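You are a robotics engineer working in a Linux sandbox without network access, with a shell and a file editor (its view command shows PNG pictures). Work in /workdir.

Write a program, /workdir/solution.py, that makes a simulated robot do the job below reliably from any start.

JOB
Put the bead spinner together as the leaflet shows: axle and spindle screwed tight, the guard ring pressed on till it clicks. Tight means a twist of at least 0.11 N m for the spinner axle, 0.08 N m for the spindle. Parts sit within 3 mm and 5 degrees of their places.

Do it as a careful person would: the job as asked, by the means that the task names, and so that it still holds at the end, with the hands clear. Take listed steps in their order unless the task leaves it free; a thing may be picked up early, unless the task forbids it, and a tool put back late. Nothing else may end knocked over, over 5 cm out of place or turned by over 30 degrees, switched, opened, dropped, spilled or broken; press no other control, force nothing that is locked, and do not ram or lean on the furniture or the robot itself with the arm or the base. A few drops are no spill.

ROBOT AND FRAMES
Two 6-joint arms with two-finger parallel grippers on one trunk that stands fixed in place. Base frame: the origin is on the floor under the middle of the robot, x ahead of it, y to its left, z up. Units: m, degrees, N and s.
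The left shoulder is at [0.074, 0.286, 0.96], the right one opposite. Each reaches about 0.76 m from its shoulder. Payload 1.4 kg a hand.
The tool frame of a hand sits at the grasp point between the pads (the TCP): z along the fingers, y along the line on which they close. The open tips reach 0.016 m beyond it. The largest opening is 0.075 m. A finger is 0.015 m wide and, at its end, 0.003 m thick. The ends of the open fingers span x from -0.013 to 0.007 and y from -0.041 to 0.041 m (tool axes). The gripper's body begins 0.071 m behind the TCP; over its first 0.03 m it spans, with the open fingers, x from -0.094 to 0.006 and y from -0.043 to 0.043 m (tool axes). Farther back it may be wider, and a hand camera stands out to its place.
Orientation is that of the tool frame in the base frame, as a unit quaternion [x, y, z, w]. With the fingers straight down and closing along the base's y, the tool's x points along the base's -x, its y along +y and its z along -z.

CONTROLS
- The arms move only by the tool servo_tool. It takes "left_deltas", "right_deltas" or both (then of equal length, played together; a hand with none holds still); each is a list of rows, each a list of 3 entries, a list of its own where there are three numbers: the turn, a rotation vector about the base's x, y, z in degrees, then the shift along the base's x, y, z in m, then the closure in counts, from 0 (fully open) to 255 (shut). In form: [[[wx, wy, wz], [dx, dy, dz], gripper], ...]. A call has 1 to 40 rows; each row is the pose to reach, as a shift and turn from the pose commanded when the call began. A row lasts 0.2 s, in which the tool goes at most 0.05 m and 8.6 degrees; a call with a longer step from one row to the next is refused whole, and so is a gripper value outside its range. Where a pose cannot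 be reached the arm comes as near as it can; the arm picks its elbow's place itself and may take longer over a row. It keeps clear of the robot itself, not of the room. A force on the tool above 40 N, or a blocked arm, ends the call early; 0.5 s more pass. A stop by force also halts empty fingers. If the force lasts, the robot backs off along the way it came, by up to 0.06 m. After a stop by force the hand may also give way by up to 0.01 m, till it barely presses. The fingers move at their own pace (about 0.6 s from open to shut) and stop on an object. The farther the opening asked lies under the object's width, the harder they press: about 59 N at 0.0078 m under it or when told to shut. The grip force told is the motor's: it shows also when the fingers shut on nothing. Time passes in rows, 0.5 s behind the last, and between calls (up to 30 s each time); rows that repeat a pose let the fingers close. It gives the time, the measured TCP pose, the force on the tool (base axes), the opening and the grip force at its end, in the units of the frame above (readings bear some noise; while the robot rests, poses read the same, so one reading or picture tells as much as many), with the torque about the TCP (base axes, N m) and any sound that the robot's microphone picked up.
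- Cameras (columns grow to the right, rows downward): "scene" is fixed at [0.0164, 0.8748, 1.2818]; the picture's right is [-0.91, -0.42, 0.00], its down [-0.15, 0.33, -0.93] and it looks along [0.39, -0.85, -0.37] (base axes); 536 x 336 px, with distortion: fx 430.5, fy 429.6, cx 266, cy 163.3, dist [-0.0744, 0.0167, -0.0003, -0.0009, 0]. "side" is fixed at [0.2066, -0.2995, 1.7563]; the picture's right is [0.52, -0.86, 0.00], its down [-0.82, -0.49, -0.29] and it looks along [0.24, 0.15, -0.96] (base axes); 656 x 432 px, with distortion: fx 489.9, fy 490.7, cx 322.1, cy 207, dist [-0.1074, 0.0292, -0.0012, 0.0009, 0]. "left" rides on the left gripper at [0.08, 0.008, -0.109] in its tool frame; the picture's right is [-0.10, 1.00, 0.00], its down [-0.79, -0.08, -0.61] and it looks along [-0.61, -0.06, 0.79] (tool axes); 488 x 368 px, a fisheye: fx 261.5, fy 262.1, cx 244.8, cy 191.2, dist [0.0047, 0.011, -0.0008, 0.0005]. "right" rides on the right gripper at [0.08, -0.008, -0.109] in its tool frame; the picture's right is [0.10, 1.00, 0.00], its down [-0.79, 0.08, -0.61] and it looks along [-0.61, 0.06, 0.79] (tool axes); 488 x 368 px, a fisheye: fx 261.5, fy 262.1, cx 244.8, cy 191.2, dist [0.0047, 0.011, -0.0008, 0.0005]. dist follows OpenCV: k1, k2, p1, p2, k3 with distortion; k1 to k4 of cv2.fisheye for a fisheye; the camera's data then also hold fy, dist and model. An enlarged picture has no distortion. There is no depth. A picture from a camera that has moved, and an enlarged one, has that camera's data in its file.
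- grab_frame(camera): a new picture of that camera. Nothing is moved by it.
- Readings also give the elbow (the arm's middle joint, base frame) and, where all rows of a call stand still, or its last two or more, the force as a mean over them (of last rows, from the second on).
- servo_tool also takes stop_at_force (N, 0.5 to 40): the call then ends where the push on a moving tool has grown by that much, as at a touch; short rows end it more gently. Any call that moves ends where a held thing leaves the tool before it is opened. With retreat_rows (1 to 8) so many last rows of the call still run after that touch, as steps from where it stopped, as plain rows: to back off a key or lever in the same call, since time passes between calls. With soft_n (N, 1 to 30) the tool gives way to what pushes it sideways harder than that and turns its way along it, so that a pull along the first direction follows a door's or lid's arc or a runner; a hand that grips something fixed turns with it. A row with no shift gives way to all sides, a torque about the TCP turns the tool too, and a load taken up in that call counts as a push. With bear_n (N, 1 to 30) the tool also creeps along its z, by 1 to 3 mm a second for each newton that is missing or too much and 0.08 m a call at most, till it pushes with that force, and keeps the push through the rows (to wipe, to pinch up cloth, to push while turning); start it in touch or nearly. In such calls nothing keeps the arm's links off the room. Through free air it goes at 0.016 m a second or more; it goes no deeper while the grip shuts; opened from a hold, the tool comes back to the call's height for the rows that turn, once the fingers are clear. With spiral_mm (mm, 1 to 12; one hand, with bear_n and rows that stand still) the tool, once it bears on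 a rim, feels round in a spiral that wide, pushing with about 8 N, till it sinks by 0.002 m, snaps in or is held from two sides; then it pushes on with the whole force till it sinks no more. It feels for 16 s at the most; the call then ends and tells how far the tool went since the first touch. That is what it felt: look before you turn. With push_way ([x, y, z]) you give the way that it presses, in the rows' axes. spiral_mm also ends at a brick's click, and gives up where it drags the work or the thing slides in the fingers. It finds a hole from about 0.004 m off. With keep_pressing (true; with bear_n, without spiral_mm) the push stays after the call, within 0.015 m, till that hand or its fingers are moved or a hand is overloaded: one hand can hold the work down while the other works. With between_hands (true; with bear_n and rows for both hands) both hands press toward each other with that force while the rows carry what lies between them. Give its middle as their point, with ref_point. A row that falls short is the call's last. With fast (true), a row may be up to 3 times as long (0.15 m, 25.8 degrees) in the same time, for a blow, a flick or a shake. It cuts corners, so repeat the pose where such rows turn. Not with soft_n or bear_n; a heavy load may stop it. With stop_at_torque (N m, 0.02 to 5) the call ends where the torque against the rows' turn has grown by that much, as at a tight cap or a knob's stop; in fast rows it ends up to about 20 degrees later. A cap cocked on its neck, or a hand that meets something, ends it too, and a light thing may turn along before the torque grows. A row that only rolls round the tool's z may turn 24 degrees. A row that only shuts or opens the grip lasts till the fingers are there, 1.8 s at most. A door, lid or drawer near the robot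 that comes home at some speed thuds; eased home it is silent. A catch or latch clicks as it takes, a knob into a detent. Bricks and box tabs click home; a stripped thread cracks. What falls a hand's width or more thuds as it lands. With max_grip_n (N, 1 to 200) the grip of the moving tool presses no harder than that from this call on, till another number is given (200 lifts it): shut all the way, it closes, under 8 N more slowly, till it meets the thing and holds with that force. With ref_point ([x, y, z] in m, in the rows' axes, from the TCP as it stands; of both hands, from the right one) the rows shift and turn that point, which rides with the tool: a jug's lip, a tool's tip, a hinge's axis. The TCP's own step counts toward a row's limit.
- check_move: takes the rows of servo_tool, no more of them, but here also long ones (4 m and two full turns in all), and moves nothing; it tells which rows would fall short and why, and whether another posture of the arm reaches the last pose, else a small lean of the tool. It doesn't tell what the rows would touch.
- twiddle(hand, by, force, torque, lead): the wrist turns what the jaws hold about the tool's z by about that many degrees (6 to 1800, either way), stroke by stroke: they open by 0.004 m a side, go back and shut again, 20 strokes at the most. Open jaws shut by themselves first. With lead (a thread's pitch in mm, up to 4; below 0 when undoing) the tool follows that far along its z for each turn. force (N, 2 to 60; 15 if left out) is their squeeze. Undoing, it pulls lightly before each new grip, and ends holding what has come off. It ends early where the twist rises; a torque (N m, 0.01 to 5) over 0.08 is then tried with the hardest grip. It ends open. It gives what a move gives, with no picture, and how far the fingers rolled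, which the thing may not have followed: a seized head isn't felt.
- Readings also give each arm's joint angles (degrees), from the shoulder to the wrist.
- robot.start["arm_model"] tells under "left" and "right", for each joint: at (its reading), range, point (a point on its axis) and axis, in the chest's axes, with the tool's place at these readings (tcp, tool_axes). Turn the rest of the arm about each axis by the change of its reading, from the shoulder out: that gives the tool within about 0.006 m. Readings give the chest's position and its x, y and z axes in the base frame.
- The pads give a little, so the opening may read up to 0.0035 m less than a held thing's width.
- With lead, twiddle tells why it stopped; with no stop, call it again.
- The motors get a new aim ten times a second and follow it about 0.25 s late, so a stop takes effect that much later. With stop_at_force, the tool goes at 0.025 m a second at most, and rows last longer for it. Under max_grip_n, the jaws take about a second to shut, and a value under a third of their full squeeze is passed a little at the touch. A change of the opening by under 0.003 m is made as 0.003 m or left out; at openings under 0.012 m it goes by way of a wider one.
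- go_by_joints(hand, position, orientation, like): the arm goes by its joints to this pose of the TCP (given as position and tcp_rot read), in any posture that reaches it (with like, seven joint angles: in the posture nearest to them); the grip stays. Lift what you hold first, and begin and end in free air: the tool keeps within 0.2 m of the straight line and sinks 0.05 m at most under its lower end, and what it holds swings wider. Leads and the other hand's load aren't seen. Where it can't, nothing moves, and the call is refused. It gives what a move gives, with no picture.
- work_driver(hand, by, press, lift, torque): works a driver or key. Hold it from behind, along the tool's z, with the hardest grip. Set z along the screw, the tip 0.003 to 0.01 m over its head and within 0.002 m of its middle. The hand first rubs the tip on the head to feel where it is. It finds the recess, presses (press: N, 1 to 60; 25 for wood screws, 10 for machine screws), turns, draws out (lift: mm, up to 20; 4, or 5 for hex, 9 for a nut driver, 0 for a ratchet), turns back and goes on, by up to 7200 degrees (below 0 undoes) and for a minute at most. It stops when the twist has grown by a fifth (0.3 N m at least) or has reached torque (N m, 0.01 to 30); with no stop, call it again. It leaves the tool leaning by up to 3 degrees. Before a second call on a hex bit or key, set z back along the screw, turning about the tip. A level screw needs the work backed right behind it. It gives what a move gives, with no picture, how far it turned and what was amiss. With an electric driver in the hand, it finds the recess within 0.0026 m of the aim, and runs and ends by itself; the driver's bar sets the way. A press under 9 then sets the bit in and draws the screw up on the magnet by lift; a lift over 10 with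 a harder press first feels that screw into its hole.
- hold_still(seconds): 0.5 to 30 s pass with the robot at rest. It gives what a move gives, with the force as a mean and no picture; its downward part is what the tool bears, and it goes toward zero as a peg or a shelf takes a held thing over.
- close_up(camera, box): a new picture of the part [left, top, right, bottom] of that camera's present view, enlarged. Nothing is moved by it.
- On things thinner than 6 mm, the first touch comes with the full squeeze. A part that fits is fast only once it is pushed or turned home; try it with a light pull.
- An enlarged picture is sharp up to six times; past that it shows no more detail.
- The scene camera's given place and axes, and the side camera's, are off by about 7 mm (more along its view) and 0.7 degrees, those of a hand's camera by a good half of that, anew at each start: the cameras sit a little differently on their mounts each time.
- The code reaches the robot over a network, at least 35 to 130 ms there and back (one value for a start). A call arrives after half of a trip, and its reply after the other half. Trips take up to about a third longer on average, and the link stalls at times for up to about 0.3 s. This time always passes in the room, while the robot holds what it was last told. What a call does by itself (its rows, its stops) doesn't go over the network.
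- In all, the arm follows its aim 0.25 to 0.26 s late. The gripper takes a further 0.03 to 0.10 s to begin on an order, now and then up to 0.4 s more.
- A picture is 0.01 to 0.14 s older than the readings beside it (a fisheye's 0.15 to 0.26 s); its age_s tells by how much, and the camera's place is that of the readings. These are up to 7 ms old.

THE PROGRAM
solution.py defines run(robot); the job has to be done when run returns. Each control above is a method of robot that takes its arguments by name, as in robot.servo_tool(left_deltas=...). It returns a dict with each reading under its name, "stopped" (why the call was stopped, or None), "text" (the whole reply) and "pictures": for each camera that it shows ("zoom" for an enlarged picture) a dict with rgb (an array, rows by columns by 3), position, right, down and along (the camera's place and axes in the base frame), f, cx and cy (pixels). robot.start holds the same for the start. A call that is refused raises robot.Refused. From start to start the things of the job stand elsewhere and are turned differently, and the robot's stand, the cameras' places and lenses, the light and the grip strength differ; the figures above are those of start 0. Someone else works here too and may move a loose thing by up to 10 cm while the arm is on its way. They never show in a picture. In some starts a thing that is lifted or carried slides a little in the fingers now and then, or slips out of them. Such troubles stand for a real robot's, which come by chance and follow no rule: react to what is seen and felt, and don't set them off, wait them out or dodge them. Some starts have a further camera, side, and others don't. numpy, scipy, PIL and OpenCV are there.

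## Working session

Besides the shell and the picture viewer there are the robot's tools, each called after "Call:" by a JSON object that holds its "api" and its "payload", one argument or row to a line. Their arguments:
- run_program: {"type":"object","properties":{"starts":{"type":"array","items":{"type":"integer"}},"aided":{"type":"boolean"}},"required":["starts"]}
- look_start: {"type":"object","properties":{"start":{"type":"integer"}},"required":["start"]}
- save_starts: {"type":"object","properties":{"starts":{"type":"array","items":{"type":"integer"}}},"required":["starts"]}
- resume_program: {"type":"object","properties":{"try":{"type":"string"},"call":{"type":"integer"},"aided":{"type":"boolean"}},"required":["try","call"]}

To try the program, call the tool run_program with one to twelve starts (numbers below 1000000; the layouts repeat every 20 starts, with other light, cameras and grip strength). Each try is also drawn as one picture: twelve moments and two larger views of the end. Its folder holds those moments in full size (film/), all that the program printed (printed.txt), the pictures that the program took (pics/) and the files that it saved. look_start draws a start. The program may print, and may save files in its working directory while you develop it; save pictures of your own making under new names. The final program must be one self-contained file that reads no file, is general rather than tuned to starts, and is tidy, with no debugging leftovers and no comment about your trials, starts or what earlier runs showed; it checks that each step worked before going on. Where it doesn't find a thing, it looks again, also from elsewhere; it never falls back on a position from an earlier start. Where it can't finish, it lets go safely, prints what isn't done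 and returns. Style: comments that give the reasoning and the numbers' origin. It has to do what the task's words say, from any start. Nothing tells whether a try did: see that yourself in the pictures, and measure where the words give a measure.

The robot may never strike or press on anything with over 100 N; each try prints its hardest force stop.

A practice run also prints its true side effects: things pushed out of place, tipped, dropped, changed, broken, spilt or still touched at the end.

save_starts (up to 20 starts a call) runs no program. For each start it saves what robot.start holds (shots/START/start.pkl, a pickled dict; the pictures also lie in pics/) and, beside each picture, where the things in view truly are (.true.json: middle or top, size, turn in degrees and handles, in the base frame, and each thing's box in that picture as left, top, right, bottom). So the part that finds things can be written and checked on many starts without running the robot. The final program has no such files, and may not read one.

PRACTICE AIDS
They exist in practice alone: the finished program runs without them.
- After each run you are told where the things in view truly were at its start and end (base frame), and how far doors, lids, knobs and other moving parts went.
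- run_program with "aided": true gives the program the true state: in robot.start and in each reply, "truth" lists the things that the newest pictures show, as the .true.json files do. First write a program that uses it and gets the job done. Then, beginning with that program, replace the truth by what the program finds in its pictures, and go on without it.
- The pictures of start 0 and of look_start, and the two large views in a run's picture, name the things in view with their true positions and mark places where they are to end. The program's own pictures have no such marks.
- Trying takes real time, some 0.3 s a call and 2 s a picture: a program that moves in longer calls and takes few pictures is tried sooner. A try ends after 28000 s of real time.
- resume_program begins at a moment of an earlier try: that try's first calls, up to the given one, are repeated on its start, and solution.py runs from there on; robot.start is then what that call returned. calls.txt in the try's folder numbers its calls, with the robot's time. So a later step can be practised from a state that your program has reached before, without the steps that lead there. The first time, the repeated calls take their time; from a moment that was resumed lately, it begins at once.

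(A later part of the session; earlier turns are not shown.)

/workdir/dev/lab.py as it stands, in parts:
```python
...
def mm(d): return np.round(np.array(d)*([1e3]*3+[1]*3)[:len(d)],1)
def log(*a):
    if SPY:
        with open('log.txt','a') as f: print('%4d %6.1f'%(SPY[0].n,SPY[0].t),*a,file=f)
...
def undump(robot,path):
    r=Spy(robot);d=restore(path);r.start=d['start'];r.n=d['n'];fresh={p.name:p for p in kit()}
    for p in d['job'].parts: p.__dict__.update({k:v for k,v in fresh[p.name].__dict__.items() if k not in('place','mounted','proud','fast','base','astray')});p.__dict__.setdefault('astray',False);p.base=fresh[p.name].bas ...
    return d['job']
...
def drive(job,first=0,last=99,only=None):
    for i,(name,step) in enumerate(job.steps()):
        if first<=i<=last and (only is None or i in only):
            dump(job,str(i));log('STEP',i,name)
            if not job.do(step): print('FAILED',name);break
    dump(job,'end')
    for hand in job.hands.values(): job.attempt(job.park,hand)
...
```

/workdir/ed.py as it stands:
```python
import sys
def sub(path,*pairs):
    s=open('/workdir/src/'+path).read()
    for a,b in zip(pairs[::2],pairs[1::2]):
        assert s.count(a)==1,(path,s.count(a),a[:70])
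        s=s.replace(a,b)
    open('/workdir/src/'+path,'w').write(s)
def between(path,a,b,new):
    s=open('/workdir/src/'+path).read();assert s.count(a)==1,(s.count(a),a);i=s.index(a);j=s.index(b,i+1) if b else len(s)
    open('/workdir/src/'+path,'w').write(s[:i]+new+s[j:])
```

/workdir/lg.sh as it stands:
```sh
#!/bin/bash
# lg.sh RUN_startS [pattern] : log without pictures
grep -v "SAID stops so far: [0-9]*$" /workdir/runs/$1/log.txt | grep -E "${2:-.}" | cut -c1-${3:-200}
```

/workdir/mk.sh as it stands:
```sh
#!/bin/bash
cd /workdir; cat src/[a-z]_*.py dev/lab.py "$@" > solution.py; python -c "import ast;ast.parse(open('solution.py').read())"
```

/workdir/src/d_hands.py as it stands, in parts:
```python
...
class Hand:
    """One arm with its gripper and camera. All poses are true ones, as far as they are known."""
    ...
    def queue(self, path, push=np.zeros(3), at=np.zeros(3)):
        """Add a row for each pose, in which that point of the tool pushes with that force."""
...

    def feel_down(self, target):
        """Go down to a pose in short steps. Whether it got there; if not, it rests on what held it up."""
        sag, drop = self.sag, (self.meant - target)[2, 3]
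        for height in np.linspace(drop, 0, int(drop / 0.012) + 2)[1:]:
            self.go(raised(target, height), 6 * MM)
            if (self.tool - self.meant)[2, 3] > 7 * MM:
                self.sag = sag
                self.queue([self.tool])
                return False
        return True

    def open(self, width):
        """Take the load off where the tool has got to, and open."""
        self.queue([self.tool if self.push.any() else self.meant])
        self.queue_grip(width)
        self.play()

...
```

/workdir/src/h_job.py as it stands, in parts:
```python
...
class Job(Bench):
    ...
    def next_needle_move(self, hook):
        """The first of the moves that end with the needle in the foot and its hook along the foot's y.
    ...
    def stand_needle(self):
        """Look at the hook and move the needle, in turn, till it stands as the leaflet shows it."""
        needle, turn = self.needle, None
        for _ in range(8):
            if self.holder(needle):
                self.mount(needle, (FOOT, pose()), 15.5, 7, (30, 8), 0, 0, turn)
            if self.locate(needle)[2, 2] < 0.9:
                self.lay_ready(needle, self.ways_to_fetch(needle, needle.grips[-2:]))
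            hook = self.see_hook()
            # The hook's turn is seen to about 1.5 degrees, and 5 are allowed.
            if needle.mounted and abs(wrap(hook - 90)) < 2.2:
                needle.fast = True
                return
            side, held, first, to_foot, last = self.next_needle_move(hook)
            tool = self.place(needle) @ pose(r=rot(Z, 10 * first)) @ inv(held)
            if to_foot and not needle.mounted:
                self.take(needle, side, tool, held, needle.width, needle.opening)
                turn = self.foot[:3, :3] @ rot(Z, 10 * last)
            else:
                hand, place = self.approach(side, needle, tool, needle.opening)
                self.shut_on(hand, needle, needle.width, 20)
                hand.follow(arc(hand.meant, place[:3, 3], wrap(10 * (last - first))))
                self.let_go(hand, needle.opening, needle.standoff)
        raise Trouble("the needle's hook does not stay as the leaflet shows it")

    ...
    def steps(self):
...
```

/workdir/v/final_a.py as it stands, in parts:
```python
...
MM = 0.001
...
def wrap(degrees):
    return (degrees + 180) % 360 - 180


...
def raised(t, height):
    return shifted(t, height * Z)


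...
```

```bash
cd /workdir && ./lg.sh 064_start304 . 200 | awk '$1>=228 && $1<=272'; awk '/^--- 24[0-9] |^--- 25[0-9] /{p=1} /^--- 26[0-9] /{p=0} p' runs/064_start304/replies.txt | grep -E '^---|force|width|position|stop|sound|hear' | cut -c1-170 | head -120
```

```text
 228  426.6 press 1.5 short [-0.   0.1 -4.4]
 231  430.4   o066 r sight 0.87/137 s0.4 [-0.1 -0.1  0.   0.  -0.  -0.1]
 232  430.4   o067 r BEARING 0.74/363 s0.3 [0.  0.3 0.6 0.1 0.  0. ]
 232  430.4 CONFIRMED second bearing T:earing [0.534, -0.076] y-179 t0 z0.797 T:earing [0.534, -0.076] y85 t0 z0.774 T:r foot [0.533, -0.099] y-94 t0 z0.74
 232  430.4 DUMP 5
 232  430.4 STEP 5 lay the spindle ready
 234  435.6 INSPECTED spindle [ 394.  -298.1  749.9] 163 96 T:pindle [0.388, -0.292] y105 t97 z0.731
 238  442.9   o068 r SPINDLE 0.98/168 s1.2 [ 1.7  2.8 -2.7 -0.8 -1.5  0.2]
 240  444.7   o069 r SPINDLE 0.98/191 s0.6 [-0.  -0.7  0.4  0.6  1.  -0. ]
 241  447.0 AT spindle right hd -16 lean 7 room 57 miss [ 0.  -0.5 -0.7]
 242  449.0 shut right 0.0122
 243  451.4 FAKE SWING
 247  458.9 SAID stopped in row 3 (right hand): the held thing left the tool; the commanded pose is now the measured one
 247  458.9 TROUBLE stopped in row 3 (right hand): the held thing left the tool; the commanded pose is now the measured one [('lay_spindle_ready', 1976), ('lay_ready', 1678), ('lay_anew', 1719), ('lay
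 249  462.3 SAID heard: thud, thud
 252  470.0   o070 l sight 0.99/154 s2.4 [-2.9 -2.7  0.4  0.3 -0.1  0.1]
 254  473.2   o071 l sight 0.96/113 s2.1 [ 1.9 -1.2 -0.7  0.2 -0.2 -0.3]
 256  475.4   o072 l sight 0.89/101 s0.8 [-0.1  0.7  0.1 -0.1  0.1 -0.3]
 259  483.7   o073 r sight 0.83/145 s1.0 [ 0.8  1.2 -0.2 -0.   0.   0.1]
 261  487.1   o074 r sight 0.91/125 s1.0 [ 0.5  0.2 -0.3  0.2  0.1  0.1]
 263  489.3   o075 r sight 1.00/68 s1.0 [ 0.6  0.7 -0.7  0.2  0.1  0.1]
 263  489.3 FOUND foot [ 540.7 -104.6] -94 rack [ 523.3 -235.3] bowl (576, 109, 769, 0, 0) d ring (449, 66, 752, 0, 0) pindle (693, -216, 746, 115, 97) needle (610, -236, 772, 0, 0)
 265  498.2 INSPECTED spindle [ 714.  -219.7  776. ] 0 0 T:pindle [0.244, -0.328] y119 t97 z-0.01
 265  498.2 TROUBLE no arm has room at the spindle [('lay_spindle_ready', 1976), ('lay_ready', 1678), ('lay_anew', 1720)]
 268  503.8 TROUBLE the spindle is not where it should be [('lay_spindle_ready', 1971), ('locate', 1854), ('new', 2249), ('inspect', 1517), ('lose', 1609)]
 272  515.2   o076 l sight 0.82/184 s2.4 [-1.4 -7.   0.   0.4 -0.5  1.1]
--- 240 close_up {'camera': 'right', 'box': [157, 77, 336, 255]}
--- 241 servo_tool {'right_deltas': (7, array([0.7, 1. , 0.1]), array([ -0.3,  -0.5, -18.6]), 163)}
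left_position: [0.2194, 0.4212, 0.9901]
left_wrist_force: [0.0, 0.2, 1.6]
left_gripper_width: 0.0749
left_grip_force: 0.1
right_position: [0.3772, -0.2871, 0.7584]
right_wrist_force: [0.9, 0.2, 0.0]
right_gripper_width: 0.0266
right_grip_force: 0.1
chest position: [0.0002, 0.0001, 0.96]
--- 242 servo_tool {'right_deltas': (3, array([-0.2, -0.3, -0. ]), array([ 1.2, -0. ,  2.2]), 255), 'max_grip_n': 30}
left_position: [0.2194, 0.4212, 0.9901]
left_wrist_force: [-0.2, 0.5, 0.8]
left_mean force: [-0.19, -0.19, -0.04]
left_gripper_width: 0.0749
left_grip_force: 0.0
right_position: [0.3772, -0.2867, 0.7584]
right_wrist_force: [0.6, 0.1, -0.1]
right_mean force: [1.92, -0.01, 0.32]
right_gripper_width: 0.0122
right_grip_force: 29.0
chest position: [0.0002, 0.0001, 0.96]
--- 243 servo_tool {'right_deltas': (9, array([-0.4, -0.3,  0.3]), array([ 1. ,  0.6, 37.6]), 255)}
left_position: [0.2194, 0.4212, 0.9901]
left_wrist_force: [-0.1, -0.5, 0.5]
left_gripper_width: 0.0749
left_grip_force: 0.1
right_position: [0.3754, -0.2863, 0.7923]
right_wrist_force: [-0.3, -0.4, -1.0]
right_gripper_width: 0.0115
right_grip_force: 25.7
chest position: [0.0002, 0.0001, 0.96]
--- 244 servo_tool {'right_deltas': (13, array([ -1.1,   3.6, -74.2]), array([ 46.7, -16.2, -10.4]), 255)}
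left_position: [0.2194, 0.4212, 0.9901]
left_wrist_force: [0.2, 1.0, 0.2]
left_gripper_width: 0.0749
left_grip_force: 0.0
right_position: [0.4251, -0.3001, 0.7857]
right_wrist_force: [-2.0, -0.2, 0.6]
right_gripper_width: 0.0115
right_grip_force: 26.0
chest position: [0.0002, 0.0001, 0.96]
--- 245 servo_tool {'right_deltas': (4, array([-0.2, -0.4, -0.3]), array([  0.3,  -0.9, -11.8]), 255)}
left_position: [0.2194, 0.4212, 0.9901]
left_wrist_force: [0.1, 0.1, -0.3]
left_gripper_width: 0.0749
left_grip_force: 0.1
right_position: [0.4267, -0.3012, 0.7753]
right_wrist_force: [0.2, 0.2, 1.0]
right_gripper_width: 0.0115
right_grip_force: 26.0
chest position: [0.0002, 0.0001, 0.96]
--- 246 servo_tool {'right_deltas': (4, array([-0.1,  0.1,  0.1]), array([ -1.1,  -0.2, -12.1]), 255)}
left_position: [0.2194, 0.4212, 0.9901]
left_wrist_force: [0.6, -0.3, 0.3]
left_gripper_width: 0.0749
left_grip_force: 0.0
right_position: [0.4268, -0.3, 0.7683]
right_wrist_force: [-2.1, 0.5, 3.7]
right_gripper_width: 0.0119
right_grip_force: 26.2
chest position: [0.0002, 0.0001, 0.96]
--- 247 servo_tool {'right_deltas': (4, array([-0.4,  0.4,  0.1]), array([ -1.8,  -1.1, -15.8]), 255)}
left_position: [0.2194, 0.4212, 0.9901]
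left_wrist_force: [0.1, -0.2, 0.3]
left_gripper_width: 0.0749
left_grip_force: 0.0
right_position: [0.446, -0.2983, 0.7686]
right_wrist_force: [1.0, -0.2, -1.4]
right_gripper_width: 0.0
right_grip_force: 0.1
chest position: [0.0002, 0.0001, 0.96]
stopped in row 3 (right hand): the held thing left the tool; the commanded pose is now the measured one
--- 248 servo_tool {'right_deltas': (4, array([-0.,  0.,  0.]), array([-0.,  0.,  0.]), 204)}
left_position: [0.2194, 0.4212, 0.9901]
left_wrist_force: [-0.5, -0.2, -0.2]
left_mean force: [0.14, -0.01, 0.01]
left_gripper_width: 0.0749
left_grip_force: 0.1
right_position: [0.4441, -0.2986, 0.7679]
right_wrist_force: [0.4, 0.5, -0.3]
right_mean force: [0.03, 0.36, -0.62]
right_gripper_width: 0.0151
right_grip_force: 0.1
chest position: [0.0002, 0.0001, 0.96]
--- 249 servo_tool {'right_deltas': (6, array([-0. ,  0. , -0.2]), array([-1.1, -0.7, 52.2]), 204)}
left_position: [0.2194, 0.4212, 0.9901]
left_wrist_force: [0.2, 0.9, -1.0]
left_gripper_width: 0.0749
left_grip_force: 0.0
right_position: [0.4394, -0.2995, 0.8169]
right_wrist_force: [0.1, 1.0, -1.5]
right_gripper_width: 0.0151
right_grip_force: 0.1
chest position: [0.0002, 0.0001, 0.96]
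heard: thud, thud
--- 250 servo_tool {'right_deltas': (12, array([ 3.7,  2.7, 60.3]), array([-224.2, -113.9,  162.3]), 204)}
left_position: [0.2194, 0.4212, 0.9901]
left_wrist_force: [0.3, 0.4, -0.4]
left_gripper_width: 0.0749
left_grip_force: 0.1
right_position: [0.218, -0.416, 0.9816]
right_wrist_force: [1.0, -0.1, -0.2]
right_gripper_width: 0.0151
right_grip_force: 0.0
chest position: [0.0002, 0.0001, 0.96]
--- 251 servo_tool {'left_deltas': (20, array([ -20.1,  -28.7, -113.8]), array([ 285.9, -392. , -105.6]), 0)}
left_position: [0.503, 0.0323, 0.8875]
left_wrist_force: [-2.9, 2.1, 0.0]
left_gripper_width: 0.0749
left_grip_force: 0.0
right_position: [0.2179, -0.416, 0.9816]
right_wrist_force: [1.4, 0.1, -0.2]
right_gripper_width: 0.0151
right_grip_force: 0.2
chest position: [0.0002, 0.0001, 0.96]
--- 252 grab_frame {'camera': 'left'}
--- 253 servo_tool {'left_deltas': (12, array([18.9,  6.1, 60.6]), array([-87.7, -34. ,  50.6]), 0)}
left_position: [0.4176, -0.0044, 0.9356]
```

```bash
cd /workdir && cat dev/t53.py; sed -n '/^def hook_scores/,/^def /p' src/e_finding.py; for r in runs/064_start*; do echo $r; grep -E 'hookview|HOOK|MOVE' $r/log.txt | cut -c1-150 | tail -8; done
```

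```text
exec(open('/workdir/dev/off.py').read())
import re
data=[]
for f in sorted(glob.glob('runs/05[4-8]_start*/log.txt')+glob.glob('runs/06*_start*/log.txt')):
    L=open(f).read().split('\n');group=[];prev=None
    for l in L:
        m=re.search(r' o(\d+) ([lr]) NEEDLE',l)
        if m: prev=(int(m.group(1)),m.group(2))
        if 'hookview' in l: group.append(prev)
        m=re.search(r'HOOK (\S+) world (\S+) T:needle \[(\S+), (\S+)\] y(\S+) t(\d+) z(\S+)',l)
        if m:
            if int(m.group(6))<8:
                data.append(dict(run=os.path.dirname(f),views=group,true=float(m.group(5))+90,mounted=abs(float(m.group(7))-0.745)<0.0006))
            group=[]
        elif 'HOOK' in l or 'TROUBLE' in l: group=[]
print(len(data))
def scores(view,place,k=0.2,R=11.2,H=91.4,end=135,half=1.1,soft=0.2,base=0.3):
    HOOK=np.array([(R,0,H)-R*rot(Y,a)@X for a in range(5,end+1,5)])*MM
    image, pixel = np.log(view.rgb + 12), view.pixel_size(carry(place, HOOK[0])) / MM
    shifts = np.stack(np.meshgrid(*[np.arange(-3, 3.1, 0.2)] * 2), -1).reshape(-1, 2) / pixel
    doubt = k * ((shifts * pixel) ** 2).sum(1)
    def worth(points, weight):
        uv = view.pixels(points)
        along = np.gradient(uv, axis=0)
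        across = unit(along)[:, None, ::-1] * [1, -1] * half / pixel
        mid, *sides = (sample(image, uv[:, None] + shifts + k * across) for k in (0, -1, 1))
        a, b = (mid - side for side in sides)
        ridge = np.sqrt(np.maximum((a * b).sum(2), 0))
        length = np.linalg.norm(along, axis=1) * pixel * weight * view.shows(points)
        return length @ (ridge / np.hypot(ridge, soft) - base)
    stem = carry(place, STEM)
    stem_worth, near_stem = worth(stem[-20:], 1) - doubt, cKDTree(view.pixels(stem))
    out = []
    for turn in HOOK_TURNS:
        hook = carry(place @ pose(r=rot(Z, turn)), HOOK)
        apart = ramp(near_stem.query(view.pixels(hook))[0] * pixel, 0.6, 1.4)
        out.append((worth(hook, apart) + stem_worth).max() - stem_worth.max())
    return np.array(out)
P=[eval('dict(%s)'%a) for a in sys.argv[2:]]
res=[[] for _ in P]
for d in data[int(sys.argv[1])::2]:
    es=[restore('%s/fit%03d.pkl'%(d['run'],k)) for k,_ in d['views']]
    vs=[(viewof(e),e['pose']) for e in es]
    for r,k in zip(res,P):
        S=[scores(v,p,**k) for v,p in vs];s=sum(S)
        best=HOOK_TURNS[s.argmax()];off=wrap(HOOK_TURNS-best)
        est=best+np.average(off,weights=np.exp((s-s.max())/0.4)*(abs(off)<12))
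        r.append((wrap(est+bearing_of(vs[-1][1][:3,0])-d['true']),s.max(),s.max()-s[abs(off)>25].max(),d['mounted'],len(vs)))
pickle.dump(res,open('v/t53_%s.pkl'%sys.argv[1],'wb'))
def hook_scores(view, place):
    """For each turn of the needle's hook from the x axis of its handle's pose, the mm of wire that
    it accounts for. Polished wire has no colour of its own: it is a thin line unlike both its sides."""
    image, pixel = np.log(view.rgb + 12), view.pixel_size(carry(place, HOOK[0])) / MM
    shifts = np.stack(np.meshgrid(*[np.arange(-3, 3.1, 0.2)] * 2), -1).reshape(-1, 2) / pixel
    doubt = 0.6 * ((shifts * pixel) ** 2).sum(1)

    def worth(points, weight):
        uv = view.pixels(points)
        along = np.gradient(uv, axis=0)
        across = unit(along)[:, None, ::-1] * [1, -1] * 1.1 / pixel
        mid, *sides = (sample(image, uv[:, None] + shifts + k * across) for k in (0, -1, 1))
        a, b = (mid - side for side in sides)
        ridge = np.sqrt(np.maximum((a * b).sum(2), 0))
        length = np.linalg.norm(along, axis=1) * pixel * weight * view.shows(points)
        return length @ (ridge / np.hypot(ridge, 0.1) - 0.4)

    stem = carry(place, STEM)
    stem_worth, near_stem = worth(stem[-20:], 1) - doubt, cKDTree(view.pixels(stem))
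    scores = []
    for turn in HOOK_TURNS:
        hook = carry(place @ pose(r=rot(Z, turn)), HOOK)
        apart = ramp(near_stem.query(view.pixels(hook))[0] * pixel, 0.6, 1.4)
        scores.append((worth(hook, apart) + stem_worth).max() - stem_worth.max())
    return np.array(scores)


def clutter(views, known):
runs/064_start252
 639 1286.6 MOVE right lean 57 (19, True, np.float64(18.42313693520731))
 655 1319.6 hookview 97.5 11.1 6.3 hd 30
 659 1331.3 hookview 94.5 9.6 6.8 hd -33
 659 1331.3 HOOK 96.0 world -2.7 T:needle [0.558, -0.025] y-91 t0 z0.745 T:r foot [0.56, 0.037] y-99 t0 z0.74
 659 1331.3 MOVE right lean 57 (19, True, np.float64(18.40498146350195))
 675 1364.6 hookview 91.5 12.3 7.6 hd 29
 679 1376.2 hookview 90.0 9.0 4.2 hd -33
 679 1376.2 HOOK 90.7 world -8.3 T:needle [0.557, -0.026] y-96 t0 z0.745 T:r foot [0.56, 0.037] y-99 t0 z0.74
runs/064_start253
 577 1140.9 MOVE right lean 57 (33, True, np.float64(15.385047475186344))
 614 1191.4 hookview 93.0 12.0 2.4 hd 20
 617 1195.2 hookview 91.5 14.7 6.2 hd 72
 617 1195.2 HOOK 92.7 world -0.3 T:needle [0.513, -0.13] y-91 t0 z0.745 T:r foot [0.509, -0.067] y-93 t0 z0.74
 617 1195.2 MOVE right lean 57 (16, True, np.float64(15.725532266652356))
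 631 1220.2 hookview 88.5 11.9 2.2 hd 22
 634 1224.2 hookview 88.5 14.7 5.5 hd 71
 634 1224.2 HOOK 88.5 world -4.4 T:needle [0.513, -0.131] y-95 t0 z0.745 T:r foot [0.509, -0.067] y-93 t0 z0.74
runs/064_start254
 512 1028.0 MOVE right lean 30 (1, False, 7)
 525 1054.5 hookview 262.5 13.6 10.1 hd 2
 527 1058.4 hookview 289.5 8.4 8.0 hd 52
 527 1058.4 HOOK 260.8 world -99.2 T:needle [0.55, -0.29] y166 t0 z0.744 T:r foot [0.508, -0.085] y-94 t0 z0.74
 527 1058.4 MOVE right lean 55 (30, True, np.float64(12.91793424531192))
 564 1110.2 hookview 87.0 12.2 3.1 hd 19
 567 1114.1 hookview 88.5 14.6 6.0 hd 69
 567 1114.1 HOOK 88.2 world -4.8 T:needle [0.511, -0.149] y-96 t0 z0.745 T:r foot [0.508, -0.085] y-94 t0 z0.74
runs/064_start255
 538 1070.3 MOVE right lean 45 (1, False, 7)
 556 1101.3 hookview 258.0 9.5 5.9 hd 12
 558 1105.2 hookview 255.0 5.0 -1.0 hd 61
 558 1105.2 HOOK 256.2 world -103.8 T:needle [0.584, -0.196] y166 t0 z0.744 T:r foot [0.55, -0.043] y-89 t0 z0.74
 558 1105.2 MOVE right lean 57 (33, True, np.float64(16.376445136913617))
 610 1170.1 hookview 88.5 11.8 4.2 hd 22
 613 1174.2 hookview 88.5 15.3 4.2 hd 71
 613 1174.2 HOOK 88.3 world -1.4 T:needle [0.558, -0.106] y-93 t0 z0.745 T:r foot [0.549, -0.043] y-89 t0 z0.74
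runs/064_start256
 609 1205.8 MOVE right lean 15 (0, False, 9)
 622 1237.3 hookview 273.0 8.6 3.8 hd -59
 624 1243.6 hookview 276.0 2.8 -4.5 hd 89
 624 1243.6 HOOK 274.7 world -85.3 T:needle [0.459, -0.2] y-174 t0 z0.744 T:r foot [0.415, 0.048] y-93 t0 z0.74
 624 1243.6 MOVE right lean 57 (31, True, np.float64(12.528355545959375))
 677 1310.3 hookview 91.5 13.4 1.6 hd 39
 681 1321.0 hookview 91.5 12.7 3.4 hd -41
 681 1321.0 HOOK 91.3 world -2.3 T:needle [0.418, -0.015] y-91 t0 z0.745 T:r foot [0.415, 0.048] y-94 t0 z0.74
runs/064_start257
 506 1006.3 MOVE right lean 45 (1, False, 5)
 521 1033.7 hookview 243.0 11.5 4.4 hd 11
 523 1037.3 hookview 240.0 6.5 5.9 hd 62
 523 1037.3 HOOK 240.7 world -119.3 T:needle [0.603, -0.186] y150 t0 z0.744 T:r foot [0.548, -0.022] y-91 t0 z0.74
 523 1037.3 MOVE right lean 55 (33, True, np.float64(17.933644576308303))
 562 1092.0 hookview 88.5 11.8 5.5 hd 24
 565 1096.6 hookview 93.0 15.2 4.6 hd 73
 565 1096.6 HOOK 90.9 world -0.4 T:needle [0.554, -0.085] y-91 t0 z0.745 T:r foot [0.548, -0.022] y-91 t0 z0.74
runs/064_start258
 585 1189.3 MOVE right lean 55 (13, True, np.float64(13.629114109179017))
 600 1221.8 hookview 91.5 13.3 3.3 hd 35
 604 1232.3 hookview 82.5 9.9 3.2 hd -38
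 604 1232.3 HOOK 87.6 world -6.3 T:needle [0.476, -0.006] y-90 t0 z0.745 T:r foot [0.472, 0.057] y-93 t0 z0.74
 604 1232.3 MOVE right lean 55 (14, True, np.float64(14.2367532513926))
 623 1267.9 hookview 94.5 13.3 4.4 hd 35
 627 1279.6 hookview 87.0 10.3 4.5 hd -38
 627 1279.6 HOOK 90.7 world -3.2 T:needle [0.476, -0.005] y-88 t0 z0.745 T:r foot [0.472, 0.057] y-93 t0 z0.74
runs/064_start259
 475  942.8 MOVE right lean 45 (1, False, 6)
 491  971.8 hookview 252.0 13.1 2.5 hd 6
 493  975.5 hookview 237.0 2.7 2.6 hd 56
 493  975.5 HOOK 252.0 world -108.0 T:needle [0.603, -0.259] y157 t0 z0.744 T:r foot [0.556, -0.105] y-98 t0 z0.74
 493  975.5 MOVE right lean 57 (34, True, np.float64(17.800689293006013))
 530 1025.0 hookview 90.0 12.7 2.9 hd 16
 533 1028.8 hookview 91.5 14.9 5.0 hd 67
 533 1028.8 HOOK 91.5 world -7.0 T:needle [0.554, -0.169] y-98 t0 z0.745 T:r foot [0.556, -0.105] y-98 t0 z0.74
runs/064_start260
 455  911.1 MOVE right lean 45 (1, False, 6)
 468  937.8 hookview 249.0 11.2 10.5 hd 5
 470  941.6 hookview 246.0 8.3 0.2 hd 54
 470  941.6 HOOK 246.4 world -113.6 T:needle [0.572, -0.262] y156 t0 z0.744 T:r foot [0.546, -0.073] y-91 t0 z0.74
 470  941.6 MOVE right lean 57 (33, True, np.float64(17.356615836903735))
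 504  990.0 hookview 90.0 11.3 4.0 hd 19
 507  995.5 hookview 91.5 15.0 3.3 hd 68
 507  995.5 HOOK 91.1 world -1.0 T:needle [0.551, -0.137] y-91 t0 z0.745 T:r foot [0.546, -0.073] y-91 t0 z0.74
runs/064_start261
 561 1141.0 MOVE right lean 57 (32, True, np.float64(18.289642615209424))
 637 1239.4 hookview 87.0 12.8 2.0 hd 24
 640 1243.4 hookview 88.5 15.0 6.0 hd 76
 640 1243.4 HOOK 87.6 world -1.3 T:needle [0.511, -0.095] y-91 t0 z0.745 T:r foot [0.503, -0.031] y-89 t0 z0.74
 640 1243.4 MOVE right lean 55 (13, True, np.float64(13.240948633641318))
 655 1269.8 hookview 90.0 12.7 3.3 hd 25
 658 1273.9 hookview 91.5 14.9 5.4 hd 76
 658 1273.9 HOOK 90.9 world 2.0 T:needle [0.512, -0.094] y-89 t0 z0.745 T:r foot [0.503, -0.031] y-89 t0 z0.74
runs/064_start304
runs/064_start307
 474  946.7 MOVE right lean 30 (1, False, 6)
 487  973.7 hookview 249.0 10.2 7.2 hd 26
 489  977.9 hookview 246.0 9.0 4.0 hd 76
 489  977.9 HOOK 247.0 world -113.0 T:needle [0.526, -0.081] y156 t0 z0.744 T:r foot [0.51, 0.098] y94 t0 z0.74
 489  977.9 MOVE left lean 57 (33, True, np.float64(17.30337184930974))
 560 1073.4 hookview 91.5 11.4 3.4 hd -18
 563 1077.2 hookview 90.0 14.3 5.6 hd -68
 563 1077.2 HOOK 91.1 world -174.5 T:needle [0.498, 0.16] y94 t0 z0.745 T:r foot [0.51, 0.098] y94 t0 z0.74
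```

```bash
cd /workdir && rm -rf src_old8 && cp -r src src_old8 && python - <<'EOF'
exec(open('/workdir/ed.py').read())
between('d_hands.py','    def feel_down','    def open(','''    def feel_down(self, target):
        """Go down to a pose in short steps. Whether it got there; if not, it rests on what held it up.
        The arm is soft: it pushes with only about 2 N when it has been held back by 3 mm."""
        drop, least = (self.meant - target)[2, 3], 3 * MM
        for height in np.linspace(drop, 0, int(drop / (4 * MM)) + 2)[1:]:
            self.queue([raised(target, height)])
            self.play()
            lag = (self.tool - self.meant)[2, 3]
            least = min(least, lag)
            if lag > least + 3.5 * MM:
                self.queue([self.tool])
                return False
        return True

''')
sub('h_job.py','''        needle, turn = self.needle, None
''','''        needle, turn, overshoot, turned_in_foot = self.needle, None, 0.0, False
''','''            side, held, first, to_foot, last = self.next_needle_move(hook)
''','''            # Turns in the foot tend to miss by the same few degrees each time.
            if turned_in_foot and abs(wrap(hook - 90)) < 15:
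                overshoot += 0.7 * wrap(hook - 90)
            turned_in_foot = needle.mounted
            side, held, first, to_foot, last = self.next_needle_move(hook + overshoot)
''')
EOF
sed -n '/def feel_down/,/def shut/p' src/d_hands.py
cat > dev/z2.py <<'EOF'

_q=Hand.feel_down
def fd(s,t):
    old=s.play
    def play(**k):
        old(**k);log('  lag',mm([(s.tool-s.meant)[2,3]]),'h',mm([(s.meant-t)[2,3]]),s.reply[s.side+'_wrist_force'],s.opening)
    s.play=play
    try: return _q(s,t)
    finally: del s.play
Hand.feel_down=fd
def run(robot):
    job=undump(robot,'/workdir/runs/064_start304/job_5.pkl')
    drive(job,5,5)
EOF
./mk.sh dev/z2.py
```

```text
    def feel_down(self, target):
        """Go down to a pose in short steps. Whether it got there; if not, it rests on what held it up.
        The arm is soft: it pushes with only about 2 N when it has been held back by 3 mm."""
        drop, least = (self.meant - target)[2, 3], 3 * MM
        for height in np.linspace(drop, 0, int(drop / (4 * MM)) + 2)[1:]:
            self.queue([raised(target, height)])
            self.play()
            lag = (self.tool - self.meant)[2, 3]
            least = min(least, lag)
            if lag > least + 3.5 * MM:
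                self.queue([self.tool])
                return False
        return True

    def open(self, width):
        """Take the load off where the tool has got to, and open."""
        self.queue([self.tool if self.push.any() else self.meant])
        self.queue_grip(width)
        self.play()

    def shut(self, squeeze):
```

Call:
{"api": "resume_program", "payload": {
  "try": "064_start304",
  "call": 232,
  "aided": true
}}

```text
start 304: the program ran to its end; ended at 549 s after 71 calls; force stops 0; side effects: none; picture: runs/065_start304/film.png
truly, at the start (base frame, m): spinner foot middle [0.536, -0.102, 0.75], turned -92.0 degrees; ball bearing middle [0.512, -0.23, 0.768], turned 90.0 degrees; ball bearing middle [0.428, -0.23, 0.768], turned 90.0 degrees; spacer sleeve middle [0.47, -0.23, 0.773], turned 90.0 degrees; spinner bowl middle [0.567, 0.113, 0.77], turned 92.0 degrees; beading needle middle [0.599, -0.232, 0.796], turned 110.0 degrees; spinner axle middle [0.484, -0.325, 0.753], turned -15.0 degrees; guard ring middle [0.441, 0.07, 0.752], turned 86.0 degrees; spindle middle [0.388, -0.294, 0.75], turned 162.0 degrees; peg block middle [0.518, -0.23, 0.755], turned -90.0 degrees; brake cheek middle [0.458, -0.465, 0.774], turned -93.0 degrees; plain cheek middle [0.528, -0.465, 0.771], turned -86.0 degrees; brake cheek middle [0.458, -0.545, 0.774], turned -87.0 degrees; coil bridge middle [0.603, -0.425, 0.779], turned 3.0 degrees; plain cheek middle [0.528, -0.545, 0.771], turned -94.0 degrees; coil bridge middle [0.603, -0.535, 0.779], turned -3.0 degrees
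truly, at the end (base frame, m): spinner foot middle [0.533, -0.099, 0.75], turned -94.0 degrees; ball bearing middle [0.534, -0.076, 0.801], turned -179.0 degrees; ball bearing middle [0.534, -0.076, 0.778], turned 85.0 degrees; spacer sleeve middle [0.534, -0.076, 0.789], turned 16.0 degrees; spinner bowl middle [0.567, 0.113, 0.77], turned 92.0 degrees; beading needle middle [0.598, -0.232, 0.796], turned 110.0 degrees; spinner axle middle [0.534, -0.076, 0.779], turned 178.0 degrees; guard ring middle [0.441, 0.07, 0.752], turned 86.0 degrees; spindle middle [0.463, -0.376, 0.75], turned 17.0 degrees; brake cheek middle [0.458, -0.465, 0.774], turned -93.0 degrees; brake cheek middle [0.458, -0.545, 0.774], turned -87.0 degrees; plain cheek middle [0.528, -0.465, 0.771], turned -86.0 degrees; plain cheek middle [0.528, -0.545, 0.771], turned -94.0 degrees; seed bead dish middle [0.433, -0.67, 0.753], turned 90.0 degrees; peg block middle [0.517, -0.23, 0.755], turned -90.0 degrees; coil bridge middle [0.603, -0.425, 0.779], turned 3.0 degrees
Trouble: the spindle is not where it should be
```

```bash
cd /workdir; ./lg.sh 065_start304 . 200
```

```text
 232  430.7 DUMP 5
 232  430.7 STEP 5 lay the spindle ready
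 234  435.5 INSPECTED spindle [ 394.2 -298.5  749.9] 163 96 T:pindle [0.388, -0.292] y105 t97 z0.731
 238  443.4   o000 r SPINDLE 0.99/168 s1.2 [ 1.4  3.3 -2.6 -0.8 -1.5  0.1]
 240  445.2   o001 r SPINDLE 0.99/192 s0.4 [-0.1 -0.3  0.3  0.4  0.9  0. ]
 241  447.4 AT spindle right hd -16 lean 7 room 57 miss [ 0.6  0.2 -1.1]
 242  449.4 shut right 0.0122
 245  456.0   lag [0.2] h [43.1] [-0.7, 1.1, -0.1] 0.0115
 246  457.0   lag [1.6] h [39.2] [0.6, -0.1, 1.9] 0.0115
 247  458.0   lag [1.5] h [35.3] [-0.2, 0.5, 0.8] 0.0115
 248  459.0   lag [1.3] h [31.3] [0.7, -0.3, -0.1] 0.0115
 249  460.0   lag [1.6] h [27.4] [0.8, 1.0, -0.8] 0.0115
 250  461.0   lag [0.9] h [23.5] [0.3, 1.1, 0.4] 0.0115
 251  462.0   lag [0.8] h [19.6] [0.0, -0.1, 1.1] 0.0115
 252  462.9   lag [1.2] h [15.7] [0.3, -0.3, 1.5] 0.0115
 253  463.9   lag [2.1] h [11.8] [-0.8, -0.9, 0.4] 0.0115
 254  464.9   lag [1.6] h [7.8] [0.6, 0.1, 0.3] 0.0115
 255  465.9   lag [1.1] h [3.9] [0.0, -0.2, -0.5] 0.0115
 256  466.9   lag [4.6] h [-0.] [-0.2, 0.6, 2.5] 0.0115
 256  466.9 felt down False [ 1.1 -0.7  4.6] [-0.2, 0.6, 2.5]
 258  470.9 TROUBLE the spindle is not where it should be [('lay_spindle_ready', 1979), ('lay_ready', 1681), ('lay_anew', 1722), ('lay_down', 1735), ('lose', 1612)]
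 262  480.4   o002 l sight 0.99/154 s2.4 [-2.9 -2.7  0.4  0.3 -0.  -0.2]
 264  483.9   o003 l sight 0.96/112 s1.9 [ 1.9 -1.1 -0.8  0.2 -0.2 -0.2]
 266  486.4   o004 l sight 0.89/101 s0.8 [-0.1  0.8  0.2 -0.1  0.  -0.2]
 269  494.7   o005 r sight 0.81/140 s1.1 [ 1.2  1.6 -0.2 -0.1 -0.1  0.1]
 271  498.0   o006 r sight 0.96/127 s1.2 [ 0.3 -0.1 -0.3  0.3 -0.   0.2]
 273  500.3   o007 r sight 1.00/46 s1.3 [ 0.8  0.9 -1.   0.4  0.  -0. ]
 273  500.3 FOUND foot [ 540.6 -104.5] -95 rack [ 523.  -235.1] bowl (576, 109, 769, 0, 0) d ring (449, 66, 752, 0, 0) pindle (433, -313, 745, 89, 96) needle (610, -236, 772, 0, 0)
 275  508.9 INSPECTED spindle [ 430.  -309.   749.9] 90 96 T:pindle [0.425, -0.306] y31 t97 z0.731
 279  515.9   o008 r SPINDLE 0.98/164 s1.1 [-0.5 -0.1 -2.9  1.1 -0.1 -0.1]
 281  517.7   o009 r SPINDLE 0.97/188 s0.6 [-0.5 -1.4 -0.4  0.1 -0.2 -0.3]
 282  519.9 AT spindle right hd 90 lean 3 room 33 miss [ 0.4 -0.1 -0.6]
 283  521.9 shut right 0.0119
 286  527.1   lag [1.7] h [43.1] [-0.4, 0.8, 0.7] 0.0119
 287  528.1   lag [2.] h [39.2] [-0.1, -0.5, 0.3] 0.0119
 288  529.1   lag [1.7] h [35.2] [0.8, 0.5, 0.0] 0.0119
 289  530.1   lag [1.7] h [31.3] [0.6, -0.9, 1.4] 0.0119
 290  531.1   lag [2.2] h [27.4] [0.7, 0.9, 0.3] 0.0119
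 291  532.1   lag [1.9] h [23.5] [-0.1, 0.0, 0.1] 0.0119
 292  533.1   lag [1.5] h [19.6] [0.2, -0.1, -0.6] 0.0119
 293  534.1   lag [2.2] h [15.7] [-0.5, 0.4, 0.5] 0.0119
 294  535.1   lag [2.1] h [11.7] [-1.9, 0.3, 0.8] 0.0119
 295  536.1   lag [2.6] h [7.8] [0.8, -0.4, 0.7] 0.0119
 296  537.1   lag [2.3] h [3.9] [3.7, -1.4, -0.4] 0.0119
 297  538.0   lag [2.7] h [-0.] [-2.7, 1.2, 1.3] 0.0119
 297  538.0 felt down True [0.9 0.3 2.7] [-2.7, 1.2, 1.3]
 299  541.0 press 1 short [-0.4 -0.2 -0.1]
 302  544.6 INSPECTED spindle [ 468.  -379.4  749.9] 74 96 T:pindle [0.463, -0.376] y17 t97 z0.731
 302  544.6 DUMP end
```

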